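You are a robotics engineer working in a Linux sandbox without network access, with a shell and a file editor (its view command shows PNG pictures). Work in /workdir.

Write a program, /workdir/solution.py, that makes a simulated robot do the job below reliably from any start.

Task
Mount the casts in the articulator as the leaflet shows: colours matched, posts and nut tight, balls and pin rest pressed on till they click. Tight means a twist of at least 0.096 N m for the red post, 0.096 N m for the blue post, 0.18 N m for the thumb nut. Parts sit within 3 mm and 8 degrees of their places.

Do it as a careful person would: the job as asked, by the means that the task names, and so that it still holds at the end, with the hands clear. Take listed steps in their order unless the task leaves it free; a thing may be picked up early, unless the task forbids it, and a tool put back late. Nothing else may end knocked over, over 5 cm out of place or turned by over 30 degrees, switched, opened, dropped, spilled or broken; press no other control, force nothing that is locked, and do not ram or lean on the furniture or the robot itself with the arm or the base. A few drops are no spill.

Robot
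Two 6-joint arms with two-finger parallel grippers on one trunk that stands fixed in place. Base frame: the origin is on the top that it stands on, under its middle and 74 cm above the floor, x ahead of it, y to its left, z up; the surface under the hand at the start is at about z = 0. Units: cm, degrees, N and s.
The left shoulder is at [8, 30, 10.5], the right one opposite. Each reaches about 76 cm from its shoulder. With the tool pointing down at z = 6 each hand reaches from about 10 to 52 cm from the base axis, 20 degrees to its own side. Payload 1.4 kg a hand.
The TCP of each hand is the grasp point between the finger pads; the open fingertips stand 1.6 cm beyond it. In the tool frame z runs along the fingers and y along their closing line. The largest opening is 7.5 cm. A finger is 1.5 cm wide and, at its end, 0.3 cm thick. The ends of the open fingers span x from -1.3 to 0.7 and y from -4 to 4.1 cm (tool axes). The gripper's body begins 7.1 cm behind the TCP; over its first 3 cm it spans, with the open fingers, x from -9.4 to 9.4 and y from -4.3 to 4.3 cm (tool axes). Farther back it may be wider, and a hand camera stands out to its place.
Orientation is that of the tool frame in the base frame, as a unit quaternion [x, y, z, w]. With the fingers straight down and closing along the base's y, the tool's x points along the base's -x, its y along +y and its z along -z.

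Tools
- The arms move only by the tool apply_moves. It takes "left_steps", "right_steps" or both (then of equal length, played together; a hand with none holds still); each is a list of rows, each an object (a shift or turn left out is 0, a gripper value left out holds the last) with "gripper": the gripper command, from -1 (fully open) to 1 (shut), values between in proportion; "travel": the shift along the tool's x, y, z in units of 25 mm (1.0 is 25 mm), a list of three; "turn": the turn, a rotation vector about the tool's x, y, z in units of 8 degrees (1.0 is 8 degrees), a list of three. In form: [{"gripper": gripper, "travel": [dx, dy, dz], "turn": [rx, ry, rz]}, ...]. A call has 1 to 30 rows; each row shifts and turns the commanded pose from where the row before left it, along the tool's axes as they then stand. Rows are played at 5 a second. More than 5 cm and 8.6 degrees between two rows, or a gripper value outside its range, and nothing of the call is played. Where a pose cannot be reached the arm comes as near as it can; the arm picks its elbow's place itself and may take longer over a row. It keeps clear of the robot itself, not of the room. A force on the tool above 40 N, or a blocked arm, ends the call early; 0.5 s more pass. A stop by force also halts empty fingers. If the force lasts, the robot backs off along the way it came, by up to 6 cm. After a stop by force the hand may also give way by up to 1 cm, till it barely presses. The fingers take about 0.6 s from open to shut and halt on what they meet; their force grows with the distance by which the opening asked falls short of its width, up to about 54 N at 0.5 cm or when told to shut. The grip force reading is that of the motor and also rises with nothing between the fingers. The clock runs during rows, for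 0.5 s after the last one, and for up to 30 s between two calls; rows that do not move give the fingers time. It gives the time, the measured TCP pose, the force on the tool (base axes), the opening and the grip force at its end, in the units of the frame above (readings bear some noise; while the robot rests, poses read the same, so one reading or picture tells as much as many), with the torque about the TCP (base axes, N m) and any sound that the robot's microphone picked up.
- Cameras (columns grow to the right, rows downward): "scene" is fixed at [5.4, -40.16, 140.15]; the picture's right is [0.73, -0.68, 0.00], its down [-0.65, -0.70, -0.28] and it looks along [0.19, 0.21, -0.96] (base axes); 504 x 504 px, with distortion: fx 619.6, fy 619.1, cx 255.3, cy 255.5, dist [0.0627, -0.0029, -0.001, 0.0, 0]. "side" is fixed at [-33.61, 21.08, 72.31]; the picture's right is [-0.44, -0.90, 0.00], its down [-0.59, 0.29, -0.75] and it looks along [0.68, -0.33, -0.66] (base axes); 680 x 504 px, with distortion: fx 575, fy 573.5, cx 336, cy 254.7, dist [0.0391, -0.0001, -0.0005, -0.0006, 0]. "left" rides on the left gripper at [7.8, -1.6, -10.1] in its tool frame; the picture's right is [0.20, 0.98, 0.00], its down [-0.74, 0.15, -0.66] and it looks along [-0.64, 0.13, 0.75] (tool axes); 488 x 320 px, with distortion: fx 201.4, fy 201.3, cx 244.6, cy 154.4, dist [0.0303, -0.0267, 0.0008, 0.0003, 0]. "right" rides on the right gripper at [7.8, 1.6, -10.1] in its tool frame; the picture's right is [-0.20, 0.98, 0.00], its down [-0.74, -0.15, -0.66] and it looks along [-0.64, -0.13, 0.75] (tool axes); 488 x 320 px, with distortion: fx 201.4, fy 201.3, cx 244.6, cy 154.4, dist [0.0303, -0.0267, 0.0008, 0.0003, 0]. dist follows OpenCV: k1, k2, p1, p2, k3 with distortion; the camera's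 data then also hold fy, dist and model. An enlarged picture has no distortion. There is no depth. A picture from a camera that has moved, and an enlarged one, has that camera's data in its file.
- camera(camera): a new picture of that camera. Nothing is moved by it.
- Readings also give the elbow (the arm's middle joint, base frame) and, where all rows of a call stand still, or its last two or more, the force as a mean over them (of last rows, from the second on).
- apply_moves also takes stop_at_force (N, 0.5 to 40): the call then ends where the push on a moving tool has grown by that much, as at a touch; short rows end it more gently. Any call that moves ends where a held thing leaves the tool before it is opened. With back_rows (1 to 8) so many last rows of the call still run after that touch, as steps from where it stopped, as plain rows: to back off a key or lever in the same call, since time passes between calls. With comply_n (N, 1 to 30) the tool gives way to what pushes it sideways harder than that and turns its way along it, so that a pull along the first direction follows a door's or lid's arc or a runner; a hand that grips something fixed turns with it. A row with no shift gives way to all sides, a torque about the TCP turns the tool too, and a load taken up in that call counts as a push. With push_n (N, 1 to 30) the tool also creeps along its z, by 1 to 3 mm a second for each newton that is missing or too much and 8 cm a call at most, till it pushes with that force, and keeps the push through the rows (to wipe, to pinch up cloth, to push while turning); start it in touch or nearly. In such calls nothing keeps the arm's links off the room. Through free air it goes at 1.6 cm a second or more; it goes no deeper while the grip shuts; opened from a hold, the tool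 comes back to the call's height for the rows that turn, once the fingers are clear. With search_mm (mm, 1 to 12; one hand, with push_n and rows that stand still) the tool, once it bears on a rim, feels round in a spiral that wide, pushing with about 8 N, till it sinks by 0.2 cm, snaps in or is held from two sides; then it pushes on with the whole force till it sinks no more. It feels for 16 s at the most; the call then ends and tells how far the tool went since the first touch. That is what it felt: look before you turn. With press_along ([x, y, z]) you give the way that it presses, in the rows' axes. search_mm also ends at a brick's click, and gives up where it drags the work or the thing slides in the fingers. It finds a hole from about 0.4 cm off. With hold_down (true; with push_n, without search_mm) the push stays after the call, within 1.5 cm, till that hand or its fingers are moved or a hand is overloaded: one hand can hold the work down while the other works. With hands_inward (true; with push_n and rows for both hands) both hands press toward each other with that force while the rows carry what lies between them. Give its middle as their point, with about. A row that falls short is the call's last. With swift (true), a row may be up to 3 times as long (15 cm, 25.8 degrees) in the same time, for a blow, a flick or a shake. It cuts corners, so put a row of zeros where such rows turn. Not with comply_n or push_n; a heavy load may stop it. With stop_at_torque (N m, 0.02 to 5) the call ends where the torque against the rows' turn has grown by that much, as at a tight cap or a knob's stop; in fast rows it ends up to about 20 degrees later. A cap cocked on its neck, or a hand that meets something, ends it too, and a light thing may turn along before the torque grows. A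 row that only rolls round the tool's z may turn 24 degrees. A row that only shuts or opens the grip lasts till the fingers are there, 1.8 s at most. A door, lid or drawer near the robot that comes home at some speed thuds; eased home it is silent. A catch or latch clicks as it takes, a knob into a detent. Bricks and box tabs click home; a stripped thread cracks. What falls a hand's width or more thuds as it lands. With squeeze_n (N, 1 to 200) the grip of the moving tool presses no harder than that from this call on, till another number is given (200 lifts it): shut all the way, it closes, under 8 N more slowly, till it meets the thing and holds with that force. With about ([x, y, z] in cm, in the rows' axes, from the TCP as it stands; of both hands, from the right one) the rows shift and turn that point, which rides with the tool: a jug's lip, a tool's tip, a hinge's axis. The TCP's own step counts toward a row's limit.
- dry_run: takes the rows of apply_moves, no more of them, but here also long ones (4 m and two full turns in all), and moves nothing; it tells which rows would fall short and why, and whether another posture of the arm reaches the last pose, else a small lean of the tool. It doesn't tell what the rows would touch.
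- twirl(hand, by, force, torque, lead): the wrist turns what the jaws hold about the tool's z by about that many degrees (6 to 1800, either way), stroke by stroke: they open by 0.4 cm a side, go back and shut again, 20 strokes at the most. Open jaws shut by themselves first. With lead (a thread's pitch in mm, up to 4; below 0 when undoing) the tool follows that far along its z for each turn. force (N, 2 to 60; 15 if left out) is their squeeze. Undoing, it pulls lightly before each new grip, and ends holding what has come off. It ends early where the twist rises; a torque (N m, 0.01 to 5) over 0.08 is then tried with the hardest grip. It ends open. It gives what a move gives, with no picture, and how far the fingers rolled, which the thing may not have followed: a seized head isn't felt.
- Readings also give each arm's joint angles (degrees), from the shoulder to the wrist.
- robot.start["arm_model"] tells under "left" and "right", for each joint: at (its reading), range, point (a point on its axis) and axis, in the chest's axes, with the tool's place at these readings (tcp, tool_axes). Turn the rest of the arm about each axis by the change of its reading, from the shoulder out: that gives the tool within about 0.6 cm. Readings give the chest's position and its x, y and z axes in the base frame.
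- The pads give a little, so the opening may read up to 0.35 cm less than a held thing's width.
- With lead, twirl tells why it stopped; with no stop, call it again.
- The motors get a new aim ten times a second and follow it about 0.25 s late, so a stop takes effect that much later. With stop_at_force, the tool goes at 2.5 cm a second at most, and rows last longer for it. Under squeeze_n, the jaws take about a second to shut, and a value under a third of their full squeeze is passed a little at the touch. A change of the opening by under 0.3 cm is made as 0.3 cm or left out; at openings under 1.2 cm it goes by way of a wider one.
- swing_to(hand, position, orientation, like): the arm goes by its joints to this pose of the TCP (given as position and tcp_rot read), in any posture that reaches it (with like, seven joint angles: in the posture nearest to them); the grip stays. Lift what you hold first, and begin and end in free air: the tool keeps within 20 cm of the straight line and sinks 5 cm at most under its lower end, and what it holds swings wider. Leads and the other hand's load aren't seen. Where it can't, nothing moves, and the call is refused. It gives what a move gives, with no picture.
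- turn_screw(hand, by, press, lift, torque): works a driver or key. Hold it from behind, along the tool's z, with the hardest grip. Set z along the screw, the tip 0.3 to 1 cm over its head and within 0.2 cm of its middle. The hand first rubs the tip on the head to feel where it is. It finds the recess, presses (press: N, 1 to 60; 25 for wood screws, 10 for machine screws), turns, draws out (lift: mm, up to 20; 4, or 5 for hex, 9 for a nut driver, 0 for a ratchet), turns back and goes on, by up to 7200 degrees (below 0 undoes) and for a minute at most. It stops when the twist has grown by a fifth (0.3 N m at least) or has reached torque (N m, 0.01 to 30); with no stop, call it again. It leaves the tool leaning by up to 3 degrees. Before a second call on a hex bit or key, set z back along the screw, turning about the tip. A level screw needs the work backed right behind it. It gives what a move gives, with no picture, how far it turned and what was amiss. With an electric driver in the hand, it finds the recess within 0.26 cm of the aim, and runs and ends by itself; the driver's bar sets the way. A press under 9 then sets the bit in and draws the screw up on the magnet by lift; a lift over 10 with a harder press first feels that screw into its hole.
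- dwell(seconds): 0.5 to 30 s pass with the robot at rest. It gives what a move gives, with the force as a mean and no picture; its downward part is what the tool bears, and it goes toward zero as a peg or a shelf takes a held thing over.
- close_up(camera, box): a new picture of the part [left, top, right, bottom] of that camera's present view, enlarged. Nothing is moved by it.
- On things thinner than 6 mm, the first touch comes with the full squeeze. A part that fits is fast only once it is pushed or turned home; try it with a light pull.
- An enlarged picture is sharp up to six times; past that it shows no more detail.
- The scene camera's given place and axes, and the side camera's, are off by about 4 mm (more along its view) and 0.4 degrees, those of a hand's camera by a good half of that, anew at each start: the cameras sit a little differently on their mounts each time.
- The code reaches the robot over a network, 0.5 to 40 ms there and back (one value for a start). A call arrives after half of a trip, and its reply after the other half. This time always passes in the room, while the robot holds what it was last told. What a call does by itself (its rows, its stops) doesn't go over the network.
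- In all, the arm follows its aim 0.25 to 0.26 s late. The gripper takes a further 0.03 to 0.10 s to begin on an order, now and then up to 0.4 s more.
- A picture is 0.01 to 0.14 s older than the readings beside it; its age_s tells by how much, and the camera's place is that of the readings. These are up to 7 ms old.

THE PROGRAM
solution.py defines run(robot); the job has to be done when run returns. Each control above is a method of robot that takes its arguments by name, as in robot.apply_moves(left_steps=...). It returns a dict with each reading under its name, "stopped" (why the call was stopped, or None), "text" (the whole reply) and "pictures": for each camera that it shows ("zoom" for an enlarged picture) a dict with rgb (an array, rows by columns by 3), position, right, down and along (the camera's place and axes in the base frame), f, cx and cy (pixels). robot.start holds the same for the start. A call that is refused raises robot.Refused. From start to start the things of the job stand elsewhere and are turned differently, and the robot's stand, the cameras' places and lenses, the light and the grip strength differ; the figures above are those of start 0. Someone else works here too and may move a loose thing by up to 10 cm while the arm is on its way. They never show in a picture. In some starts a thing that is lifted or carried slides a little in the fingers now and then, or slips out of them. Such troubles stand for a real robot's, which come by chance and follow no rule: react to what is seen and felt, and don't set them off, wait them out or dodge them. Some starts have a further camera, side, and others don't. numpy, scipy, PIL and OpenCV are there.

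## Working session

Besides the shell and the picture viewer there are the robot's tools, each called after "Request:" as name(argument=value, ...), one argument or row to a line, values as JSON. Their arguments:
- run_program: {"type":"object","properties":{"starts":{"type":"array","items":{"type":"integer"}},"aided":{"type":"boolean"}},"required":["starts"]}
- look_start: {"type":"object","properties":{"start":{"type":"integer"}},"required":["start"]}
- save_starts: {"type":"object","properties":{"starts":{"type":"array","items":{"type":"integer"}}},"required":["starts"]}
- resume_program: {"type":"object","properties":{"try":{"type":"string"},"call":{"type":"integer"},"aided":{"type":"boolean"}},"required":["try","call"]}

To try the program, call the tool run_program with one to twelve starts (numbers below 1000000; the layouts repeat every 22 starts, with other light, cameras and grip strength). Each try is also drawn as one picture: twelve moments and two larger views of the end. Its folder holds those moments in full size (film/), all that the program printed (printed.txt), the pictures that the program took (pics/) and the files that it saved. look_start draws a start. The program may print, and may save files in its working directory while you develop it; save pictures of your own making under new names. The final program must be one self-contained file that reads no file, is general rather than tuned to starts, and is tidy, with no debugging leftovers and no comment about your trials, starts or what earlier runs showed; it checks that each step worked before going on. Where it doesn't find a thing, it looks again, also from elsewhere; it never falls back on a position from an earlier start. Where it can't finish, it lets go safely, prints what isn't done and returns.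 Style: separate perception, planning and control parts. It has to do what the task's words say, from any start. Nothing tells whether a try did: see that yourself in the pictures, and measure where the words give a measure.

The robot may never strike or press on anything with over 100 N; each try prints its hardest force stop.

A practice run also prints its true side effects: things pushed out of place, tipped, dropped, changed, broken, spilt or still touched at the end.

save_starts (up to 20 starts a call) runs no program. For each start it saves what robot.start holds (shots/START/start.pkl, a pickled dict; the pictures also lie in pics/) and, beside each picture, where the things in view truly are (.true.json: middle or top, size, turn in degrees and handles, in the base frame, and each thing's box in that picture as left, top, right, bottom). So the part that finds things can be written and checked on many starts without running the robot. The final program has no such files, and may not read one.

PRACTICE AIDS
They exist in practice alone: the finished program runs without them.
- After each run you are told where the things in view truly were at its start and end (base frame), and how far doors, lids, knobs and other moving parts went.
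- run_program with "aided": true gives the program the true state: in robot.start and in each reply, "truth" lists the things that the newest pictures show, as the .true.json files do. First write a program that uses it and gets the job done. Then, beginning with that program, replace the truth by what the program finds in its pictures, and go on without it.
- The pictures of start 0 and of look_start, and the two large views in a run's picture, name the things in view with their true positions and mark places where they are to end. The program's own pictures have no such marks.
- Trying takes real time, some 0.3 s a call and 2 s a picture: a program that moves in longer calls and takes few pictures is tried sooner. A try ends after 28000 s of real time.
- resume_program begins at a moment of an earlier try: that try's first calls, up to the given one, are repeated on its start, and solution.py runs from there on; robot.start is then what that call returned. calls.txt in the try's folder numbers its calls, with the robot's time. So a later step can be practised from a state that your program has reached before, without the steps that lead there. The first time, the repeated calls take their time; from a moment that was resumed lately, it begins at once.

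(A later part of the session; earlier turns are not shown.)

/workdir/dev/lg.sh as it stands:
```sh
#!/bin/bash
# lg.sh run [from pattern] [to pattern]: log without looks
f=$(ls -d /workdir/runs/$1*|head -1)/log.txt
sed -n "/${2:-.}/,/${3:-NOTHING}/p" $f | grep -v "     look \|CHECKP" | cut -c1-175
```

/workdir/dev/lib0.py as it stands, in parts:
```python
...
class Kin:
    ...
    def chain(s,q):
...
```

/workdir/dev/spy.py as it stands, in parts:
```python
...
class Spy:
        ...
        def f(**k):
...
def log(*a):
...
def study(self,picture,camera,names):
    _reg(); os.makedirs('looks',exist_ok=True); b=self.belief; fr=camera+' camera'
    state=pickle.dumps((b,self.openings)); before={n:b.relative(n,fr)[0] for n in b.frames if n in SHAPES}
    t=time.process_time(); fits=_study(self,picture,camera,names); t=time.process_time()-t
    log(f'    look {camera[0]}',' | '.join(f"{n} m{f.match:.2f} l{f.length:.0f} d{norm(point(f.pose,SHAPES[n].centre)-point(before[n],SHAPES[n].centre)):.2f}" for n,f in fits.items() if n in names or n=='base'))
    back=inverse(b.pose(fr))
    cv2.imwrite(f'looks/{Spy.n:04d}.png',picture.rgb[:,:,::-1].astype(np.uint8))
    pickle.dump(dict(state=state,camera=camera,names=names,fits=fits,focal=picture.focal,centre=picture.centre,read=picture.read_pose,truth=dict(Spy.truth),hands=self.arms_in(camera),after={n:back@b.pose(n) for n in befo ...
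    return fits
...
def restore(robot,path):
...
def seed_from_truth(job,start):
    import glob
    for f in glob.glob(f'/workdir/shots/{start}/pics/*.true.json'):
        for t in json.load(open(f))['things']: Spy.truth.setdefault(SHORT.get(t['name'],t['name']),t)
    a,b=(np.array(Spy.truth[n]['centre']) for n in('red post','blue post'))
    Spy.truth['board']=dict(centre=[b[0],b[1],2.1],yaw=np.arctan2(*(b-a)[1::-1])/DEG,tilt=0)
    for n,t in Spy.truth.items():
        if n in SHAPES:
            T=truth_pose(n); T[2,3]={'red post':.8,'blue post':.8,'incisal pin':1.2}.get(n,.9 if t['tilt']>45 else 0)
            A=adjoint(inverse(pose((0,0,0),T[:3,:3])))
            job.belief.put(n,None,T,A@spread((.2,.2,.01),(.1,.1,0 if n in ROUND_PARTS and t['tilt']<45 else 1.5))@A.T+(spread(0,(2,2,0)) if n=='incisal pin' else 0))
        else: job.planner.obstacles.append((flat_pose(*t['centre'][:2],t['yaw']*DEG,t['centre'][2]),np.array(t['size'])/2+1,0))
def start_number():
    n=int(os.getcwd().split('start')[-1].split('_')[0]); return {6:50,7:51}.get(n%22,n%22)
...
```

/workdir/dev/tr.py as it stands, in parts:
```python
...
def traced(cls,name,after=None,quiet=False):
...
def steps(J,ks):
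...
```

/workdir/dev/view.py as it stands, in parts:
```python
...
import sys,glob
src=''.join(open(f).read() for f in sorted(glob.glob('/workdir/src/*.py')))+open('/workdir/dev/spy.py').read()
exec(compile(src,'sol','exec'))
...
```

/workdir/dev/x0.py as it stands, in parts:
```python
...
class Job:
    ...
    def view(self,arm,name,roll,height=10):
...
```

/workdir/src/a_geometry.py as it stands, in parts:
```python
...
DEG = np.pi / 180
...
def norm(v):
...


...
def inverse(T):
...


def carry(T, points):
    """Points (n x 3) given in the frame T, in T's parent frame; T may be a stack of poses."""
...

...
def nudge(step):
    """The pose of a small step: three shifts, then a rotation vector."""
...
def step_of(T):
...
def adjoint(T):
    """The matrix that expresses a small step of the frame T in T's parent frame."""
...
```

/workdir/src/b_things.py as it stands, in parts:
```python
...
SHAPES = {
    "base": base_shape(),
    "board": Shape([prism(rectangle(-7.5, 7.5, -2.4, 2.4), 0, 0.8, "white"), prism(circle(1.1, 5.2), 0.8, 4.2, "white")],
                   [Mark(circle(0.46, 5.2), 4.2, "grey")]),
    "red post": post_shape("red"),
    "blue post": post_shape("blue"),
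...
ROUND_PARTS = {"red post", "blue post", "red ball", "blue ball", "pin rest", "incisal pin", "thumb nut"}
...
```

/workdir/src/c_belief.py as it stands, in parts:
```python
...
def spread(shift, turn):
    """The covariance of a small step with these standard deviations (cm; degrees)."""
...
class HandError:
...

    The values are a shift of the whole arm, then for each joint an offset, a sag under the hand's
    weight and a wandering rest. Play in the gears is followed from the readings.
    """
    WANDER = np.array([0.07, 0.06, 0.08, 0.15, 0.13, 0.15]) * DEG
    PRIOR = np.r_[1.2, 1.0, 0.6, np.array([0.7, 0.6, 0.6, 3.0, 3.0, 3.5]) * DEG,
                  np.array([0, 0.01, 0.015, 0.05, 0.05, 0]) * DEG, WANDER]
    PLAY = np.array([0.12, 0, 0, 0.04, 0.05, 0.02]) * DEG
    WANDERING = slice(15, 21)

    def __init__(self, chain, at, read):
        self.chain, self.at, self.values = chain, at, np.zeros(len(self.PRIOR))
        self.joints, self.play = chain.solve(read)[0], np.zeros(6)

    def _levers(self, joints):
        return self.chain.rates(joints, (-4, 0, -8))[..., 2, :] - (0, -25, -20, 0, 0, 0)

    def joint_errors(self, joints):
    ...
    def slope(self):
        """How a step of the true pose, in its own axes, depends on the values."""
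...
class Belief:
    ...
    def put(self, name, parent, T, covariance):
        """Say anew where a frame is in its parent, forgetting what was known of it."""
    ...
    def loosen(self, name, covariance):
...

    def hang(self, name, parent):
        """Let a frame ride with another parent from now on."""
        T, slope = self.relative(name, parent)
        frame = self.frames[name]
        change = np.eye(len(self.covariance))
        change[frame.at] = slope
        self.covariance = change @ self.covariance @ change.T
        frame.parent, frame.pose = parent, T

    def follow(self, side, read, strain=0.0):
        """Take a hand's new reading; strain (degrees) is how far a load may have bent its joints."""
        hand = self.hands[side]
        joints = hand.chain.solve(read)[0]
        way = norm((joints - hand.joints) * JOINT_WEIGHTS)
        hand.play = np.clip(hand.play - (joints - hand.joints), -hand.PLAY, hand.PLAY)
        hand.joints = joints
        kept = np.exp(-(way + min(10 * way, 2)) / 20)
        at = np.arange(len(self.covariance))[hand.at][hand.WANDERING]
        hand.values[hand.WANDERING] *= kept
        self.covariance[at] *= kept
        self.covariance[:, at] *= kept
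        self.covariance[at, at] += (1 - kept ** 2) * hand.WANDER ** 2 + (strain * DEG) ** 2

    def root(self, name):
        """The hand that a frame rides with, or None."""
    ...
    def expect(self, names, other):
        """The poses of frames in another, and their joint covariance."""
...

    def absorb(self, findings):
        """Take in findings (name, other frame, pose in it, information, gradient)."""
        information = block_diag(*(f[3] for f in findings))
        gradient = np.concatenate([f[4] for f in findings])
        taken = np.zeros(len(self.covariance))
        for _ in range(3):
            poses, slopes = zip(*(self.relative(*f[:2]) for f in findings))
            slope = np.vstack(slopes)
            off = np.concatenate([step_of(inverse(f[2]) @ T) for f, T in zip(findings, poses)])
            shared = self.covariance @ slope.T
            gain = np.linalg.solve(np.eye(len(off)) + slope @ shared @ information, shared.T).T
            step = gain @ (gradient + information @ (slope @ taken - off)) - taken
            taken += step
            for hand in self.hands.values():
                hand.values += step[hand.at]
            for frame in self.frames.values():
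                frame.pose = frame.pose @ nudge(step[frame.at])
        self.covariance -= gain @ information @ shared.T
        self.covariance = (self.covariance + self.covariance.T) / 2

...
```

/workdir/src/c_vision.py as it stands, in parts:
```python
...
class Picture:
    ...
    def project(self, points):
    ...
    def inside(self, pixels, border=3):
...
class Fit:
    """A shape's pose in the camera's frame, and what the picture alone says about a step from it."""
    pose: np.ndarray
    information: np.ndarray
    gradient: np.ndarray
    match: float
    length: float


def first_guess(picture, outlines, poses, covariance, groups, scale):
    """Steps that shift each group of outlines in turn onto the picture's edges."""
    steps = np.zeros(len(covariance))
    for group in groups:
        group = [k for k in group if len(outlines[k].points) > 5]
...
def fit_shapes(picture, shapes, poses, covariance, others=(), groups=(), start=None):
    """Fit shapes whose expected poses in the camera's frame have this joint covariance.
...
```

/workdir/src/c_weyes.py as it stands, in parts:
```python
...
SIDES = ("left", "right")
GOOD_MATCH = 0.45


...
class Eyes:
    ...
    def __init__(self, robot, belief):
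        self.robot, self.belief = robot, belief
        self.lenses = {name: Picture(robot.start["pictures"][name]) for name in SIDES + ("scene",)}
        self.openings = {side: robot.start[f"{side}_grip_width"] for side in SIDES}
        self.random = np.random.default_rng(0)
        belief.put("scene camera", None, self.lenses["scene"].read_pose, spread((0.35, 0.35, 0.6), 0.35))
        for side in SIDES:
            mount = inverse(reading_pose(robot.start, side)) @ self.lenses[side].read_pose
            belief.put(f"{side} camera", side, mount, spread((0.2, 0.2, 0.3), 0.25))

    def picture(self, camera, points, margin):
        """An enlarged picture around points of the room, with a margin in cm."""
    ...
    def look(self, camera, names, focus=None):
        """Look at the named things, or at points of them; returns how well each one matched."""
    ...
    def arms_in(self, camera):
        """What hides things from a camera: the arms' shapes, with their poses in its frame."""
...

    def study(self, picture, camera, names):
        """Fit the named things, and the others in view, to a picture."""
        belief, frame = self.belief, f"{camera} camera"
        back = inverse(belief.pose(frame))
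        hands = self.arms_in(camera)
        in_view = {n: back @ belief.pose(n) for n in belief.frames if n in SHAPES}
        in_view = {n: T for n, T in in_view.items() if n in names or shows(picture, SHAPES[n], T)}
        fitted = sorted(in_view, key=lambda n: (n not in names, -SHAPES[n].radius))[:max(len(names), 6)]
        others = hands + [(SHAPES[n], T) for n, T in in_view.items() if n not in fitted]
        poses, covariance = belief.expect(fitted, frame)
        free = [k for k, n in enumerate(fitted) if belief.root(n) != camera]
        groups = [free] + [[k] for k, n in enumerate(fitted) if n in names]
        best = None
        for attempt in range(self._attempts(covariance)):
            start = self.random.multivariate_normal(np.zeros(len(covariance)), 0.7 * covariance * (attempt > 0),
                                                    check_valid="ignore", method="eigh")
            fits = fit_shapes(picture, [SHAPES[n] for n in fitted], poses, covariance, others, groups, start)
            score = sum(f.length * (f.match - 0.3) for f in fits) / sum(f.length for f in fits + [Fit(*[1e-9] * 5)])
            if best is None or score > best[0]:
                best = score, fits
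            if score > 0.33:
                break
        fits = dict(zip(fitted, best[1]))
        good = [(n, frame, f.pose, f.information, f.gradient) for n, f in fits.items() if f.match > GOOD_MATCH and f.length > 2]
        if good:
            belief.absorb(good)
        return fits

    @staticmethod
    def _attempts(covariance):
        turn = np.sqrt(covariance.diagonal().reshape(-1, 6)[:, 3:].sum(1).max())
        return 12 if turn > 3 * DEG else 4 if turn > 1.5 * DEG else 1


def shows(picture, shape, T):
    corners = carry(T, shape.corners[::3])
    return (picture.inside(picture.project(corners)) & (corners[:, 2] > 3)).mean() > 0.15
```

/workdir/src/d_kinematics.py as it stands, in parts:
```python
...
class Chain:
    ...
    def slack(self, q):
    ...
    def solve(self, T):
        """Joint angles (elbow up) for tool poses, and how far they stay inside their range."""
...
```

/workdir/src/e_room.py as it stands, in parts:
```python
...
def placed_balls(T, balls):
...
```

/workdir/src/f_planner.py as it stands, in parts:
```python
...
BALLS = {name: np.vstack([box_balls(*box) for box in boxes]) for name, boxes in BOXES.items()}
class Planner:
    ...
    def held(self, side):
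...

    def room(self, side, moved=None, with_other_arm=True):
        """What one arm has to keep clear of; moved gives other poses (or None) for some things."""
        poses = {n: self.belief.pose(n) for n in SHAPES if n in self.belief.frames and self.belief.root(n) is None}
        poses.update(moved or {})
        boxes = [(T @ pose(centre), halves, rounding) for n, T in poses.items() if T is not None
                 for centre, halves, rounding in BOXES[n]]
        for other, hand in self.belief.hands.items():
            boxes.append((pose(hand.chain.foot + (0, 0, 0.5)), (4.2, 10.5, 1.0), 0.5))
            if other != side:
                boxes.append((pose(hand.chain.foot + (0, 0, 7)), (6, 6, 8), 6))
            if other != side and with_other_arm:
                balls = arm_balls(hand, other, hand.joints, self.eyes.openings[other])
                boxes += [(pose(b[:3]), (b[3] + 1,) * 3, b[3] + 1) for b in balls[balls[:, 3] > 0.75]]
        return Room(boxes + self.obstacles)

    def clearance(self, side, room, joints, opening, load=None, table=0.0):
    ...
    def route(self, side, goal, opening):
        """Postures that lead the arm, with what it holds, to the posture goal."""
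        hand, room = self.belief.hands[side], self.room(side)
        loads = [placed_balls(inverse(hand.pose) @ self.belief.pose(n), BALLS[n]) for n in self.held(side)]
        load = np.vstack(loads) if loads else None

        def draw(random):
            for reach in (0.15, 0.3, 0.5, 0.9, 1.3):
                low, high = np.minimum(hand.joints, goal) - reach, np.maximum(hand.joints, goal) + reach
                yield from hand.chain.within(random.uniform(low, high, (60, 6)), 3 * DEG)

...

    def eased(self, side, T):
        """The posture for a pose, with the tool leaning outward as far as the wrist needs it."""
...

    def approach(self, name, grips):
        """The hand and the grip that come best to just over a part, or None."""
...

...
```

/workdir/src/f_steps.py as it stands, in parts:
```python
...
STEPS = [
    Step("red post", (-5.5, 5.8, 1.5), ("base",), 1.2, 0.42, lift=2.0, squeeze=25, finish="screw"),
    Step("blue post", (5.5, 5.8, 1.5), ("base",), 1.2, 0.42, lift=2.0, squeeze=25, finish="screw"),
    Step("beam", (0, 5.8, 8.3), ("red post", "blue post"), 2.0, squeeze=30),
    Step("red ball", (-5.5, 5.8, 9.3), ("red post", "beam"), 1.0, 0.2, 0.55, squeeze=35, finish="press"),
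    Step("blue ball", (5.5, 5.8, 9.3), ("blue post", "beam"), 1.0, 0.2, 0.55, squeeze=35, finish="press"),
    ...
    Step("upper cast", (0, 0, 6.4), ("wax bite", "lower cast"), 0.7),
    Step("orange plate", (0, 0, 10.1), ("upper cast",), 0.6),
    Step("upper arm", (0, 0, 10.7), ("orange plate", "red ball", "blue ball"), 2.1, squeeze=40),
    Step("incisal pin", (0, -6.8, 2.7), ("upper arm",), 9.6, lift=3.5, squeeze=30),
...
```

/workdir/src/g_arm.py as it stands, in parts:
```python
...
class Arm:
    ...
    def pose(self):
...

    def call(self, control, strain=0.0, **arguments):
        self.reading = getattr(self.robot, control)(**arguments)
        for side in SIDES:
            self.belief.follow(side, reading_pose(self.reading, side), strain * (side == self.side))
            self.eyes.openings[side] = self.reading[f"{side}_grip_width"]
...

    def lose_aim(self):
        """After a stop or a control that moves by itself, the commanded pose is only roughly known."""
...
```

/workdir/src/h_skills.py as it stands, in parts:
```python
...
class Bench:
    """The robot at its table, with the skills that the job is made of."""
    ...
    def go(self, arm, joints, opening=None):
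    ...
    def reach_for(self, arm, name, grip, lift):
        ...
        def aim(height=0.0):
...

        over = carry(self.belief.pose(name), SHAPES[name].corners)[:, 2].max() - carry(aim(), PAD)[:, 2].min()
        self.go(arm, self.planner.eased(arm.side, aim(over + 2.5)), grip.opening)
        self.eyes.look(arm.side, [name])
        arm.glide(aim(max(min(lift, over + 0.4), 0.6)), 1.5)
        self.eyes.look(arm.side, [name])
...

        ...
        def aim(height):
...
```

View /workdir/pics/m1.png

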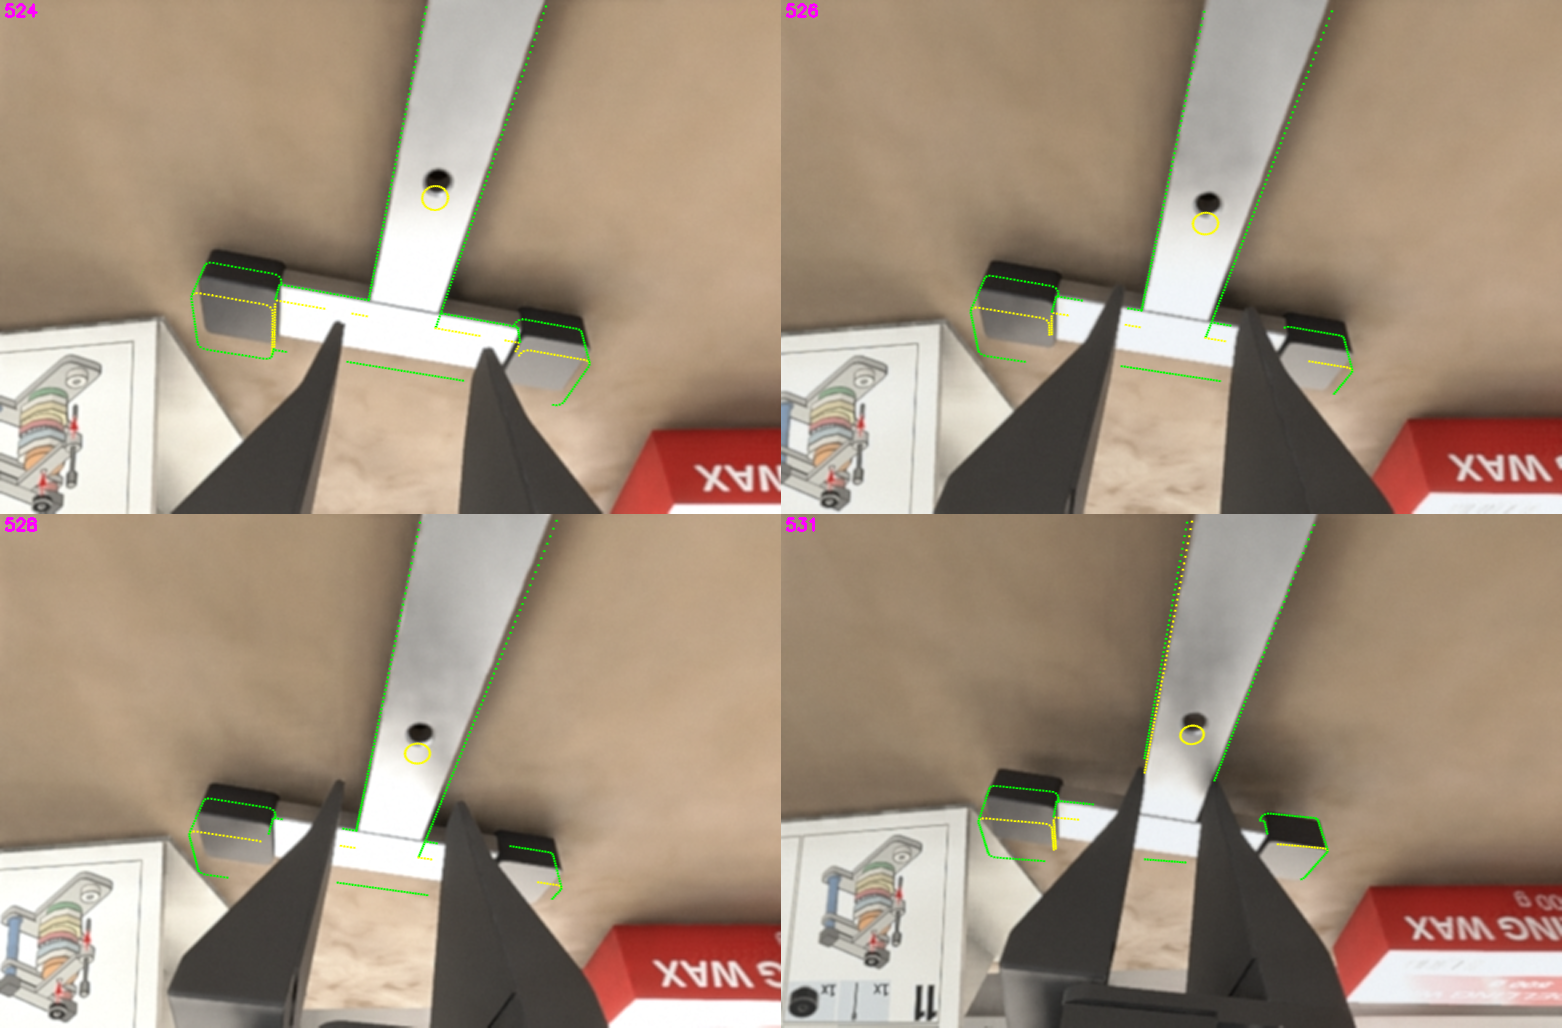

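```bash
cd /workdir; python3 - <<'E'
import re
p='src/c_belief.py'; s=open(p).read()
s=s.replace('''    def hang(self, name, parent):''','''    def _fade(self, at, kept, covariance):
        self.covariance[at] *= kept
        self.covariance[:, at] *= kept
        self.covariance[at, at] += (1 - kept ** 2) * covariance

    def fade(self, name, kept, covariance):
        """Let a frame's small offset from its parent partly give way to a new, unknown one."""
        frame = self.frames[name]
        frame.pose = nudge(kept * step_of(frame.pose))
        self._fade(frame.at, kept, covariance)

    def stir(self, name, shift, turn):
        """Allow for a slide and a spin of a thing on what it rests on (cm; degrees)."""
        level_axes = adjoint(pose(rotation=self.pose(name)[:3, :3].T))
        self.loosen(name, level_axes @ spread((shift, shift, 0), (0, 0, turn)) @ level_axes.T)

    def shake(self, side, turn):
        """Allow for a bend of each joint of an arm by about this many degrees."""
        at = self.hands[side].wandering
        self.covariance[at, at] += (turn * DEG) ** 2 * np.eye(6)

    def hang(self, name, parent):''')
s=s.replace('''    def follow(self, side, read, strain=0.0):
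        """Take a hand's new reading; strain (degrees) is how far a load may have bent its joints."""''','''    def follow(self, side, read):
        """Take a hand's new reading."""''')
s=s.replace('''        at = np.arange(len(self.covariance))[hand.at][hand.WANDERING]
        hand.values[hand.WANDERING] *= kept
        self.covariance[at] *= kept
        self.covariance[:, at] *= kept
        self.covariance[at, at] += (1 - kept ** 2) * hand.WANDER ** 2 + (strain * DEG) ** 2
''','''        hand.values[-6:] *= kept
        self._fade(hand.wandering, kept, np.diag(hand.WANDER ** 2))
''')
s=s.replace('''    WANDERING = slice(15, 21)
''','')
s=s.replace('''        self.joints, self.play = chain.solve(read)[0], np.zeros(6)
''','''        self.wandering = slice(at.stop - 6, at.stop)
        self.joints, self.play = chain.solve(read)[0], np.zeros(6)
''')
s=s.replace('''        change = np.eye(len(self.covariance))
        change[frame.at] = slope
        self.covariance = change @ self.covariance @ change.T
''','''        self.covariance[frame.at] = slope @ self.covariance
        self.covariance[:, frame.at] = self.covariance @ slope.T
''')
s=s.replace('''    def absorb(self, findings):''','''    def surprise(self, name, other, T, information, gradient):
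        """A finding's squared distance from what was expected, in standard deviations."""
        (expected,), covariance = self.expect([name], other)
        off = step_of(inverse(expected) @ T)
        return off @ np.linalg.solve(np.eye(6) + information @ covariance, information @ off + 2 * gradient)

    def absorb(self, findings):''')
open(p,'w').write(s)

p='src/g_arm.py'; s=open(p).read()
s=s.replace("def call(self, control, strain=0.0, **arguments)","def call(self, control, **arguments)").replace(", strain * (side == self.side))",")")
open(p,'w').write(s)

p='src/c_weyes.py'; s=open(p).read()
a=s.index('    def study(self'); 
s=s[:a]+'''    def study(self, picture, camera, names):
        """Fit the named things, and the others in view, to a picture; returns the fits."""
        belief, frame = self.belief, f"{camera} camera"
        back = inverse(belief.pose(frame))
        in_view = {n: back @ belief.pose(n) for n in belief.frames if n in SHAPES}
        in_view = {n: T for n, T in in_view.items() if n in names or shows(picture, SHAPES[n], T)}
        fitted = sorted(in_view, key=lambda n: (n not in names, -SHAPES[n].radius))[:max(len(names), 7)]
        others = self.arms_in(camera) + [(SHAPES[n], T) for n, T in in_view.items() if n not in fitted]
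        shapes, (poses, covariance) = [SHAPES[n] for n in fitted], belief.expect(fitted, frame)
        covariance = covariance + block_diag(*map(leeway, shapes, poses))
        named = [k for k, n in enumerate(fitted) if n in names]
        groups = [[k for k, n in enumerate(fitted) if belief.root(n) != camera]] + [[k] for k in named]
        best = None
        for widen, scatter in self._searches(covariance):
            doubt = widen ** 2 * covariance
            start = scatter * self.random.multivariate_normal(np.zeros(len(doubt)), doubt, check_valid="ignore", method="eigh")
            fits = fit_shapes(picture, shapes, poses, doubt, others, groups, start)
            score = sum(f.length * (f.match - 0.3) for f in fits) / (1 + 0.04 * widen)
            if best is None or score > best[0]:
                best = score, fits
            if all(best[1][k].match > SURE_MATCH or best[1][k].length < 12 * (k > 0) for k in named):
                break
        fits = dict(zip(fitted, best[1]))
        self._absorb(camera, {n: fit for n, fit in fits.items() if fit.good})
        return fits

    @staticmethod
    def _searches(covariance):
        """For each search in turn: how much wider than the doubt it is, and how far off it sets out."""
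        turn = np.sqrt(covariance.diagonal().reshape(-1, 6)[:, 3:].sum(1).max())
        count = 10 if turn > 4.5 * DEG else 3 if turn > 3 * DEG else 0
        return [(1, 0), (3, 0)] + [(1, 0.8)] * count

    def _absorb(self, camera, fits):
        """Hand fits to the belief. Like views err alike, so each thing has an image that is a little off it."""
        belief, frame, findings = self.belief, f"{camera} camera", []
        for name, fit in fits.items():
            image, eye = f"{name} as {camera} sees it", inverse(fit.pose)[:3, 3]
            if image not in belief.frames:
                belief.put(image, name, np.eye(4), np.zeros((6, 6)))
            change = norm(eye - self.viewpoints.get(image, -1e3 * eye)) / norm(eye - SHAPES[name].centre)
            self.viewpoints[image] = eye
            offness = np.linalg.inv(fit.information / 4 + np.linalg.inv(leeway(SHAPES[name], fit.pose)))
            belief.fade(image, 0.97 * np.exp(-change / 0.6), offness)
            findings.append((image, frame, fit.pose, fit.information, fit.gradient))
        for name, finding in zip(fits, findings):
            for size in 0.05 * 1.6 ** np.arange(8):
                if belief.surprise(*finding) < SURPRISING:
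                    break
                if belief.frames[name].parent is None:
                    belief.stir(name, size, 4 * size)
                else:
                    belief.loosen(name, spread(size, 8 * size))
                if camera in SIDES and belief.root(name) is None:
                    belief.shake(camera, size)
        if findings:
            belief.absorb(findings)


def leeway(shape, T):
    """How far off a shape at the pose T in a camera's frame may seem to be; most of all in its distance."""
    sight = inverse(T)[:3, 3] - shape.centre
    covariance = spread(0.06, 0.07 / shape.radius / DEG)
    covariance[:3, :3] += np.outer(sight, sight) * (0.06 / shape.radius) ** 2
    about_centre = adjoint(pose(shape.centre))
    return about_centre @ covariance @ about_centre.T


def shows(picture, shape, T):
    corners = carry(T, shape.corners[::3])
    return (picture.inside(picture.project(corners)) & (corners[:, 2] > 3)).mean() > 0.15
'''
s=s.replace("GOOD_MATCH = 0.45\n","SURE_MATCH = 0.58\nSURPRISING = 20\n").replace("        self.random = np","        self.viewpoints, self.random = {}, np")
open(p,'w').write(s)

p='src/c_vision.py'; s=open(p).read()
s=s.replace('''    length: float

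''','''    length: float

    @property
    def good(self):
        return self.match > 0.45 and self.length > 2

''',1)
open(p,'w').write(s)

p='src/f_planner.py'; s=open(p).read()
s=s.replace('''    def approach(self, name, grips):''','''    def aside(self, side, joints, opening):
        """A free posture like this one, but with the camera swung round the tool for a second view."""
        hand = self.belief.hands[side]
        rolls = np.outer(np.array([55, 45, 35]) * DEG, [1, -1]).ravel() * np.sign(hand.joints[5] - joints[5] + 1e-6)
        postures = joints + np.outer(rolls, np.eye(6)[5])
        free = self.clearance(side, self.room(side), postures, opening, self.load(side))
        fine = (free > 1.2) & (hand.chain.slack(postures) > 1.5 * DEG)
        return postures[fine.argmax()] if fine.any() else None

    def approach(self, name, grips):''')
s=s.replace('''        hand, room = self.belief.hands[side], self.room(side)
        loads = [placed_balls(inverse(hand.pose) @ self.belief.pose(n), BALLS[n]) for n in self.held(side)]
        load = np.vstack(loads) if loads else None
''','''        hand, room, load = self.belief.hands[side], self.room(side), self.load(side)
''')
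s=s.replace('''    def room(self, side''','''    def load(self, side):
        """Balls that fill what a hand holds, in tool axes."""
        loads = [placed_balls(self.belief.frames[n].pose, BALLS[n]) for n in self.held(side)]
        return np.vstack(loads) if loads else None

    def room(self, side''')
open(p,'w').write(s)

p='src/h_skills.py'; s=open(p).read()
s=s.replace('''        self.go(arm, self.planner.eased(arm.side, aim(over + 2.5)), grip.opening)
        self.eyes.look(arm.side, [name])
''','''        above = self.planner.eased(arm.side, aim(over + 2.5))
        aside = self.planner.aside(arm.side, above, grip.opening)
        if aside is not None:
            self.go(arm, aside, grip.opening)
            self.eyes.look(arm.side, [name])
        self.go(arm, self.planner.eased(arm.side, aim(over + 2.5)), grip.opening)
        self.eyes.look(arm.side, [name])
''')
open(p,'w').write(s)
p='src/f_steps.py'; s=open(p).read()
s=s.replace("(0, 0, 10.1)","(0, 0, 10.15)").replace("(0, 0, 10.7)","(0, 0, 10.75)")
open(p,'w').write(s)

p='dev/spy.py'; s=open(p).read()
s=s.replace("def start_number():",'''def fresh(robot,path,done):
    """a new Bench from the truth kept in a checkpoint; the first `done` steps are mounted"""
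    restore(robot,path); J=Bench(robot.proxy(start_of(start_number()))); seed_from_truth(J,start_number())
    for s in STEPS[:done]: J.belief.put(s.name,'base',pose(s.seat),spread(.05,(.5,.5,.5*(s.name not in ROUND_PARTS))))
    for a in J.arms.values(): a.call('dwell',seconds=.5); a.lose_aim()
    return J
def start_of(n): return pickle.load(open(f'/workdir/shots/{n}/start.pkl','rb'))
def start_number():''')
s=s.replace("    @staticmethod\n    def note","    def proxy(s,start): s.__dict__['start']=start; return s\n    @staticmethod\n    def note")
s=s.replace("    Spy.truth['board']=dict(centre=[b[0],b[1],2.1],yaw=np.arctan2(*(b-a)[1::-1])/DEG,tilt=0)","    Spy.truth.setdefault('board',dict(centre=[b[0],b[1],2.1],yaw=np.arctan2(*(b-a)[1::-1])/DEG,tilt=0))")
s=s.replace("    state=pickle.dumps((b,self.openings));","    state=pickle.dumps((b,self.openings,self.viewpoints));")
open(p,'w').write(s)
E
cat > dev/x2.py <<'E'
def run(robot):
    robot=Spy(robot); J=fresh(robot,'/workdir/runs/020_start16/cp_f3.pkl',4)
    steps(J,range(4,14))
E
python3 build.py spy tr x2; grep -n "surprise" dev/*.py | head -2
cat >> dev/tr.py <<'E'
def _sur(b,r,name,*a):
    if r>SURPRISING: log('     surprise',name,'%.0f'%r)
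traced(Belief,'surprise',_sur,True)
E
python3 build.py spy tr x2
```

```text
2005 lines
2008 lines
```

Request:
resume_program(
  try="020_start16",
  call=270,
  aided=true,
)

```text
start 16: the program crashed; ended at 750 s after 370 calls; force stops 0; side effects: wj upper arm is still touched; picture: runs/024_start16/film.png
truly, at the start (base frame, cm): articulator base middle [19.6, -3.1, 1.4], turned 102.0 degrees; cross beam middle [31.6, 15.5, 0.5], turned -85.0 degrees; green mounting plate middle [21.0, -18.6, 0.8], turned 132.0 degrees; lower cast middle [20.6, -29.6, 1.9], turned -117.0 degrees; wax bite middle [29.7, -41.5, 0.5], turned 132.0 degrees; upper cast middle [40.8, -10.6, 2.2], turned -45.0 degrees; orange mounting plate middle [41.9, -21.2, 1.5], turned 17.0 degrees; upper arm middle [44.2, 20.0, 0.8], turned -110.0 degrees; incisal pin middle [23.9, 11.1, 7.0], turned -99.0 degrees; red post middle [25.6, 21.3, 5.2], turned -99.0 degrees; red hinge ball middle [33.8, -31.8, 0.9], turned 81.0 degrees; blue post middle [24.8, 16.1, 5.2], turned -99.0 degrees; blue hinge ball middle [39.2, 6.5, 0.9], turned -116.0 degrees; pin rest middle [36.3, 42.5, 0.6], turned -133.0 degrees; thumb nut middle [40.2, -44.1, 0.8], turned -70.0 degrees; parts board middle [24.8, 16.1, 2.1], turned -99.0 degrees
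truly, at the end (base frame, cm): articulator base middle [19.6, -3.1, 1.4], turned 102.0 degrees; cross beam middle [13.2, -4.4, 8.8], turned -78.0 degrees; green mounting plate middle [18.9, -3.2, 2.3], turned 102.0 degrees; lower cast middle [19.0, -3.2, 4.4], turned 101.0 degrees; wax bite middle [18.6, -3.2, 6.3], turned 102.0 degrees; upper cast middle [19.0, -3.1, 8.6], turned 102.0 degrees; orange mounting plate middle [19.0, -3.1, 11.7], turned 102.0 degrees; upper arm middle [32.1, -17.7, 0.9], turned -180.0 degrees; incisal pin middle [24.0, 10.8, 7.0], turned -99.0 degrees; red post middle [14.4, -9.8, 5.9], turned -40.0 degrees; red hinge ball middle [14.4, -9.8, 10.6], turned -78.0 degrees; blue post middle [12.1, 1.0, 5.9], turned 170.0 degrees; blue hinge ball middle [12.1, 1.0, 10.6], turned 104.0 degrees; pin rest middle [25.6, -1.8, 2.1], turned 135.0 degrees; thumb nut middle [40.2, -44.1, 0.8], turned -70.0 degrees; leaflet middle [58.1, -12.4, 13.3], turned -91.0 degrees
Traceback (most recent call last):
  File "solution.py", line 2008, in run
    steps(J,range(4,14))
    ~~~~~^^^^^^^^^^^^^^^
  File "solution.py", line 1998, in steps
    s=STEPS[k]; J.mount(s); checkpoint(J,f'm{k}')
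                ~~~~~~~^^^
  File "solution.py", line 1966, in g
    try: r=f(self,*a,**k)
           ~^^^^^^^^^^^^^
  File "solution.py", line 1803, in mount
    self.carry_leg(step, leg, k == 0, k == len(legs) - 1)
    ~~~~~~~~~~~~~~^^^^^^^^^^^^^^^^^^^^^^^^^^^^^^^^^^^^^^^
  File "solution.py", line 1795, in carry_leg
    self.lower(arm, step, goal)
    ~~~~~~~~~~^^^^^^^^^^^^^^^^^
  File "solution.py", line 1966, in g
    try: r=f(self,*a,**k)
           ~^^^^^^^^^^^^^
  File "solution.py", line 1768, in lower
    raise Trouble(f"the {name} does not go on")
sol.Trouble: the upper arm does not go on
```

```bash
cd /workdir
dev/lg.sh 024 | grep -v "glide\|bear\|fingers\|reach_for\||take\||lower\||let_go\||line_up\|lined" | cut -c1-150 | head -100
```

```text
[272 417s] mount blue ball
[272 417s]    plan [leg(left grip(tilt -60) [12.15  0.94  9.3 ] c5.1)]
[274 422s] |calibrate left
[281 436s]    cal [-1.31 -0.14 -0.25] [ 0.01  0.07 -0.2  -1.34  1.41 -0.42] mount [  7.84  -2.01 -10.05]
[290 445s]    grip miss [ 0.    0.05 -0.04 -0.2   0.26 -0.37] q [ 50.  49.  69.  77. 116. -62.]
[290 445s]   truth blue ball [39.2, 6.5, 0.9] yaw -116.0 tilt 90 [0.0, 1.8] belief [38.94  6.52  0.9 ] yaw -116.4 tilt 90.0
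[293 447s]    in hand [-0.03 -0.08  0.02  0.31  0.19  0.21]
[300 453s]    = blue ball: true xy [-0.24 -0.  ] z [10.5, 13.1] yaw 1 tilt 2 | belief [-0.1   0.12  1.19] yaw -176.8 tilt 0.1
[316 463s]    = blue ball: true xy [0.07 0.03] z [9.4, 12.1] yaw 1 tilt 2 | belief [0.04 0.07 0.14] yaw -176.5 tilt 0.2
[319 466s]    = blue ball: true xy [0.07 0.03] z [9.5, 12.0] yaw 1 tilt 0 | belief [0.02 0.01 0.1 ] yaw -175.9 tilt 0.9
[319 466s] press blue ball
[329 475s]     > apply_moves {'heard': 'snap'}
[330 476s]    = blue ball: true xy [0.07 0.03] z [9.3, 11.9] yaw 2 tilt 0 | belief [0. 0. 0.] yaw 0.0 tilt 0.0
[331 476s] mount green plate
[331 476s]    plan [leg(right grip(tilt 0) [18.96 -3.19  1.5 ] c2.5)]
[332 480s] |calibrate right
[338 492s]    cal [-0.01 -0.3   0.19] [-0.37  0.46  0.11 -0.08 -1.03  0.29] mount [ 7.73  1.48 -9.92]
[346 499s]    grip miss [ 0.03 -0.04  0.02  0.07  0.09 -0.15] q [ 39.  -3. 133.  50.  91.  -4.]
[346 499s]   truth green plate [21.0, -18.6, 0.8] yaw 132.0 tilt 0 [0.0, 1.6] belief [ 21.06 -18.53   0.79] yaw 131.9 tilt 0.0
[349 501s]    in hand [-0.04  0.04 -0.1   0.03 -0.01  0.3 ]
[356 506s]    = green plate: true xy [-0.05  0.08] z [2.3, 4.0] yaw 0 tilt 0 | belief [-0.04  0.04  0.84] yaw 0.1 tilt 0.3
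[360 509s]    = green plate: true xy [0.05 0.06] z [1.5, 3.1] yaw 0 tilt 0 | belief [ 0.03 -0.06 -0.01] yaw -0.1 tilt 0.1
[363 511s]    = green plate: true xy [0.05 0.06] z [1.5, 3.1] yaw 0 tilt 0 | belief [ 0.02 -0.06 -0.02] yaw -0.1 tilt 0.2
[364 511s] mount pin rest
[364 511s]    plan [leg(left grip(tilt 0) [25.61 -1.79  1.48] c2.8)]
[374 524s]    grip miss [ 0.02  0.01  0.03 -0.21 -0.11  0.02] q [-23.  26.  96.  59.  89.   7.]
[374 524s]   truth pin rest [36.3, 42.5, 0.6] yaw -133.0 tilt 0 [0.0, 1.2] belief [36.15 42.55  0.56] yaw -133.0 tilt 0.0
[377 526s]    in hand [ 0.07  0.04  0.07  0.09 -0.09 -0.58]
[384 533s]    = pin rest: true xy [-0.07  0.03] z [2.1, 3.4] yaw 34 tilt 1 | belief [0.03 0.04 0.96] yaw 35.1 tilt 0.2
[390 536s]    = pin rest: true xy [-0.07  0.03] z [1.6, 2.9] yaw 35 tilt 2 | belief [0.09 0.05 0.43] yaw 35.5 tilt 0.4
[393 538s]    = pin rest: true xy [0.02 0.01] z [1.6, 2.8] yaw 33 tilt 0 | belief [0.06 0.04 0.34] yaw 35.6 tilt 1.2
[393 538s] press pin rest
[404 549s]     > apply_moves {'heard': 'snap'}
[405 550s]    = pin rest: true xy [0.02 0.01] z [1.5, 2.7] yaw 33 tilt 0 | belief [-0. -0.  0.] yaw 0.0 tilt 0.0
[406 550s] mount lower cast
[406 550s]    plan [leg(right grip(tilt 0) [ 32. -27.   0.] c2.1) leg(right grip(tilt 0) [18.97 -3.2   2.5 ] c3.6)]
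[416 564s]    grip miss [ 0.04 -0.05 -0.05  0.21 -0.2   0.05] q [ 15. -19. 143.  55.  91. -48.]
[416 564s]   truth lower cast [20.6, -29.6, 1.9] yaw -117.0 tilt 0 [0.0, 3.7] belief [ 20.63 -29.65   1.88] yaw -117.0 tilt 0.0
[419 566s]    in hand [ 0.01 -0.03  0.08 -0.17  0.37 -0.25]
[423 573s]      surprise lower cast as right sees it 43
[428 575s]    = lower cast: true xy [-25.96  -7.8 ] z [0.6, 4.3] yaw -12 tilt 0 | belief [-25.95  -7.94  -1.94] yaw -11.6 tilt 0.1
[430 577s]    = lower cast: true xy [-25.94  -7.71] z [0.0, 3.7] yaw -12 tilt 0 | belief [-25.96  -7.84  -2.56] yaw -11.8 tilt 0.3
[433 579s]    = lower cast: true xy [-25.94  -7.71] z [0.0, 3.7] yaw -12 tilt 0 | belief [-25.98  -7.83  -2.55] yaw -11.6 tilt 0.5
[441 586s]    grip miss [-0.01  0.04 -0.03 -0.19 -0.11 -0.  ] q [  7.   8. 119.  52.  92.   6.]
[441 586s]   truth lower cast [31.9, -27.0, 1.9] yaw 90.0 tilt 0 [0.0, 3.7] belief [ 31.92 -27.03   1.84] yaw 89.9 tilt 0.5
[444 588s]    in hand [-0.05 -0.   -0.11  0.1  -0.15  0.23]
[453 595s]    = lower cast: true xy [ 0.1  -0.16] z [3.0, 6.9] yaw 0 tilt 2 | belief [ 0.01 -0.05  0.82] yaw 0.4 tilt 0.4
[457 598s]    = lower cast: true xy [ 0.03 -0.04] z [2.5, 6.2] yaw -1 tilt 0 | belief [0.06 0.02 0.1 ] yaw -0.1 tilt 0.3
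[460 601s]    = lower cast: true xy [ 0.03 -0.04] z [2.5, 6.2] yaw -1 tilt 0 | belief [ 0.04  0.06 -0.01] yaw -0.0 tilt 0.4
[461 601s] mount wax bite
[461 601s]    plan [leg(right grip(tilt 0) [18.46 -3.31  5.81] c3.2)]
[469 610s]    grip miss [ 0.03  0.05 -0.02 -0.08  0.08  0.23] q [-19.   6. 123.  50.  91. -62.]
[469 610s]   truth wax bite [29.7, -41.5, 0.5] yaw 132.0 tilt 0 [0.0, 1.1] belief [ 29.64 -41.52   0.48] yaw 131.9 tilt 0.0
[472 612s]    in hand [-0.04 -0.02  0.02 -0.95  0.13 -0.79]
[474 616s]      surprise lower cast as right sees it 67
[474 616s]      surprise lower cast as right sees it 65
[474 616s]      surprise lower cast as right sees it 59
[474 616s]      surprise lower cast as right sees it 48
[474 616s]      surprise lower cast as right sees it 32
[476 617s]      surprise lower cast as right sees it 48
[476 617s]      surprise lower cast as right sees it 36
[476 617s]      surprise lower cast as right sees it 23
[478 618s]      surprise lower cast as right sees it 38
[478 618s]      surprise lower cast as right sees it 30
[478 618s]      surprise lower cast as right sees it 20
[485 621s]    = wax bite: true xy [ 0.05 -0.3 ] z [6.5, 7.6] yaw 0 tilt 0 | belief [-0.04 -0.01  0.8 ] yaw 0.2 tilt 0.2
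[489 624s]      surprise wax bite as right sees it 50
[489 624s]      surprise wax bite as right sees it 26
[491 626s]      surprise lower cast as right sees it 129
[491 626s]      surprise lower cast as right sees it 67
[491 626s]      surprise lower cast as right sees it 34
[491 626s]    = wax bite: true xy [0.01 0.01] z [5.8, 6.9] yaw 0 tilt 0 | belief [-0.08  0.52  0.09] yaw -0.3 tilt 1.3
[494 629s]      surprise lower cast as right sees it 138
[494 629s]      surprise lower cast as right sees it 68
[494 629s]      surprise lower cast as right sees it 31
[494 629s]    = wax bite: true xy [0.01 0.01] z [5.8, 6.9] yaw 0 tilt 0 | belief [-0.06  0.37  0.11] yaw 0.2 tilt 0.1
[495 629s] mount upper cast
[495 629s]    plan [leg(right grip(tilt -40) [19.  -3.2  6.4] c4.3)]
[503 637s]    grip miss [-0.04 -0.05 -0.06 -0.43  0.02  0.29] q [ 41.  26.  95.  55. 131.  84.]
[503 637s]   truth upper cast [40.8, -10.6, 2.2] yaw -45.0 tilt 0 [0.0, 4.3] belief [ 40.78 -10.57   2.12] yaw -44.9 tilt 0.0
[506 640s]    in hand [-0.13  0.06 -0.14  0.11 -0.05 -0.32]
[515 651s]      surprise upper cast as scene sees it 21
[523 656s]    = upper cast: true xy [0.15 0.04] z [7.5, 11.9] yaw -1 tilt 1 | belief [ 0.06 -0.02  1.07] yaw -0.1 tilt 0.3
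[525 658s]      surprise beam as right sees it 26
[527 660s]    = upper cast: true xy [ 0.12 -0.06] z [6.4, 10.8] yaw -1 tilt 0 | belief [ 0.02 -0.04 -0.02] yaw 0.2 tilt 0.2
[530 663s]    = upper cast: true xy [ 0.12 -0.06] z [6.4, 10.8] yaw -1 tilt 0 | belief [ 0.15 -0.07  0.04] yaw -1.6 tilt 0.5
[531 663s] mount orange plate
[531 663s]    plan [leg(right grip(tilt -40) [19.01 -3.21 10.15] c4.0)]
[538 671s]    grip miss [-0.09  0.03  0.01 -0.29 -0.36 -0.16] q [ 18.   2. 134.   4. 101.  11.]
[538 671s]   truth orange plate [41.9, -21.2, 1.5] yaw 17.0 tilt 0 [0.0, 3.0] belief [ 41.91 -21.13   1.5 ] yaw 17.4 tilt 0.0
[541 673s]    in hand [-0.09  0.   -0.07  0.2   0.3   0.38]
[548 679s]    = orange plate: true xy [0.05 0.06] z [10.9, 13.9] yaw 0 tilt 0 | belief [0.02 0.01 0.8 ] yaw -0.0 tilt 0.1
[552 682s]    = orange plate: true xy [ 0.12 -0.06] z [10.1, 13.2] yaw 0 tilt 0 | belief [ 0.12 -0.1   0.07] yaw -0.1 tilt 0.1
[555 685s]    = orange plate: true xy [ 0.12 -0.06] z [10.1, 13.2] yaw 0 tilt 0 | belief [ 0.1  -0.08  0.01] yaw 1.2 tilt 0.7
[556 685s] mount upper arm
[556 685s]    plan [leg(left grip(tilt -30) [ 32. -18.   0.] c3.3) leg(right grip(tilt -10) [19.01 -3.2  10.76] c3.9)]
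[559 694s]      surprise upper arm as left sees it 29
[559 694s]      surprise upper arm as left sees it 25
[565 699s]    grip miss [ 0.01  0.02 -0.09 -0.05 -0.15  0.1 ] q [ 14.  21. 106.  25.  86.  -6.]
[565 699s]   truth upper arm [44.2, 20.0, 0.8] yaw -110.0 tilt 0 [0.0, 1.6] belief [44.33 19.92  0.78] yaw -110.4 tilt 0.1
```

```bash
cd /workdir; dev/lg.sh 024 "^.565" | grep -v "fingers\|reach_for\||take\||lower\||let_go\||line_up\|surprise" | cut -c1-150 | head -24;  grep "look" runs/024_start16/log.txt | sed -n '/^.559/,/^.585/p' | cut -c1-120; python3 dev/view.py 024_start16 474,478,489,494,559,561,565,568,570 3
```

```text
[565 699s]    grip miss [ 0.01  0.02 -0.09 -0.05 -0.15  0.1 ] q [ 14.  21. 106.  25.  86.  -6.]
[565 699s]   truth upper arm [44.2, 20.0, 0.8] yaw -110.0 tilt 0 [0.0, 1.6] belief [44.33 19.92  0.78] yaw -110.4 tilt 0.1
[568 701s]    in hand [-0.06 -0.02 -0.    0.01 -0.09 -0.1 ]
[577 711s]    lined [ 0.02  0.03  0.68  0.87 -0.04 -0.03] q [ 59.  59.  39.  57.  75. -27.]
[577 711s]    = upper arm: true xy [-16.71  -9.58] z [0.0, 1.7] yaw 78 tilt 0 | belief [-17.16  -9.74 -10.05] yaw 78.3 tilt 0.8
[578 713s]    glide: miss [-0.02 -0.04  0.83] F [-1.2  3.7  2. ] (0.0, 0)
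[580 714s]    glide: miss [ 0.05 -0.22  0.85] F [-1.1  4.5  2. ] (0.0, 0)
[582 716s]    glide: miss [ 0.07 -0.32  0.84] F [-7.6 12.2 -0.9] (0.0, 0)
[584 717s]    glide: miss [ 0.12 -0.38  0.88] F [ 2.5 -3.5  3.9] (0.0, 0)
[586 719s]    glide: miss [ 0.04 -0.39  0.88] F [ 3.2 -3.8  2.5] (0.0, 0)
[588 720s]    glide: miss [ 0.2  -0.52  0.92] F [ 4.5 -5.3  3.2] (0.0, 0)
[590 722s]    glide: miss [ 0.32 -0.38  0.9 ] F [ 2.9 -3.9  3.3] (0.0, 1)
[592 723s]    glide: miss [ 0.19 -0.25  0.85] F [1.8 0.5 3.7] (0.0, 1)
[603 728s]    lined [-0.04  0.04  0.43  0.19 -0.14  0.14] q [ 59.  54.  49.  49.  76. -27.]
[603 728s]    = upper arm: true xy [-16.9   -9.53] z [0.0, 1.7] yaw 78 tilt 0 | belief [-17.17  -9.81 -10.3 ] yaw 78.5 tilt 0.1
[604 730s]    glide: miss [ 0.02 -0.05  0.58] F [ 3.9 -4.   5.1] (0.0, 0)
[606 731s]    glide: miss [ 0.03 -0.03  0.56] F [ 5.  -3.9  5.4] (0.0, 0)
[608 732s]    glide: miss [ 0.04 -0.07  0.57] F [ 4.1 -3.9  5.2] (0.0, 0)
[610 733s]    glide: miss [ 0.04 -0.12  0.63] F [ 3.  -3.   3.7] (0.0, 0)
[612 734s]    glide: miss [-0.   -0.1   0.55] F [-4.6  6.6  1.7] (0.0, 0)
[614 736s]    glide: miss [ 0.1  -0.31  0.69] F [ 3.3 -4.1  3.8] (-0.1, 1)
[616 737s]    glide: miss [ 0.19 -0.24  0.71] F [ 5.8 -6.6  4.2] (-0.1, 1)
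[618 738s]    glide: miss [ 0.06 -0.14  0.63] F [-2.9  6.   0.6] (0.0, 1)
[624 740s]    lined [-0.03  0.06  0.46  0.22  0.39  0.09] q [ 60.  52.  53.  46.  76. -27.]
[559 694s]     look l upper arm m0.85 l83 d0.47
[561 697s]     look l upper arm m0.76 l49 d0.20
[563 698s]     look l upper arm m0.68 l49 d0.17
[565 699s]     look l upper arm m0.64 l52 d0.09
[568 701s]     look l upper arm m0.58 l53 d0.08
[570 708s]     look l upper arm m0.68 l114 d0.07
[572 709s]     look l upper arm m0.73 l109 d0.11
[576 711s]     look l upper arm m0.76 l108 d0.10
[577 711s]     look s base m0.65 l66 d0.04 | upper arm m0.40 l10 d0.16
[579 713s]     look l upper arm m0.78 l109 d0.10
[581 714s]     look l upper arm m0.80 l109 d0.08
[583 716s]     look l upper arm m0.79 l112 d0.07
[585 717s]     look l upper arm m0.79 l116 d0.05
```

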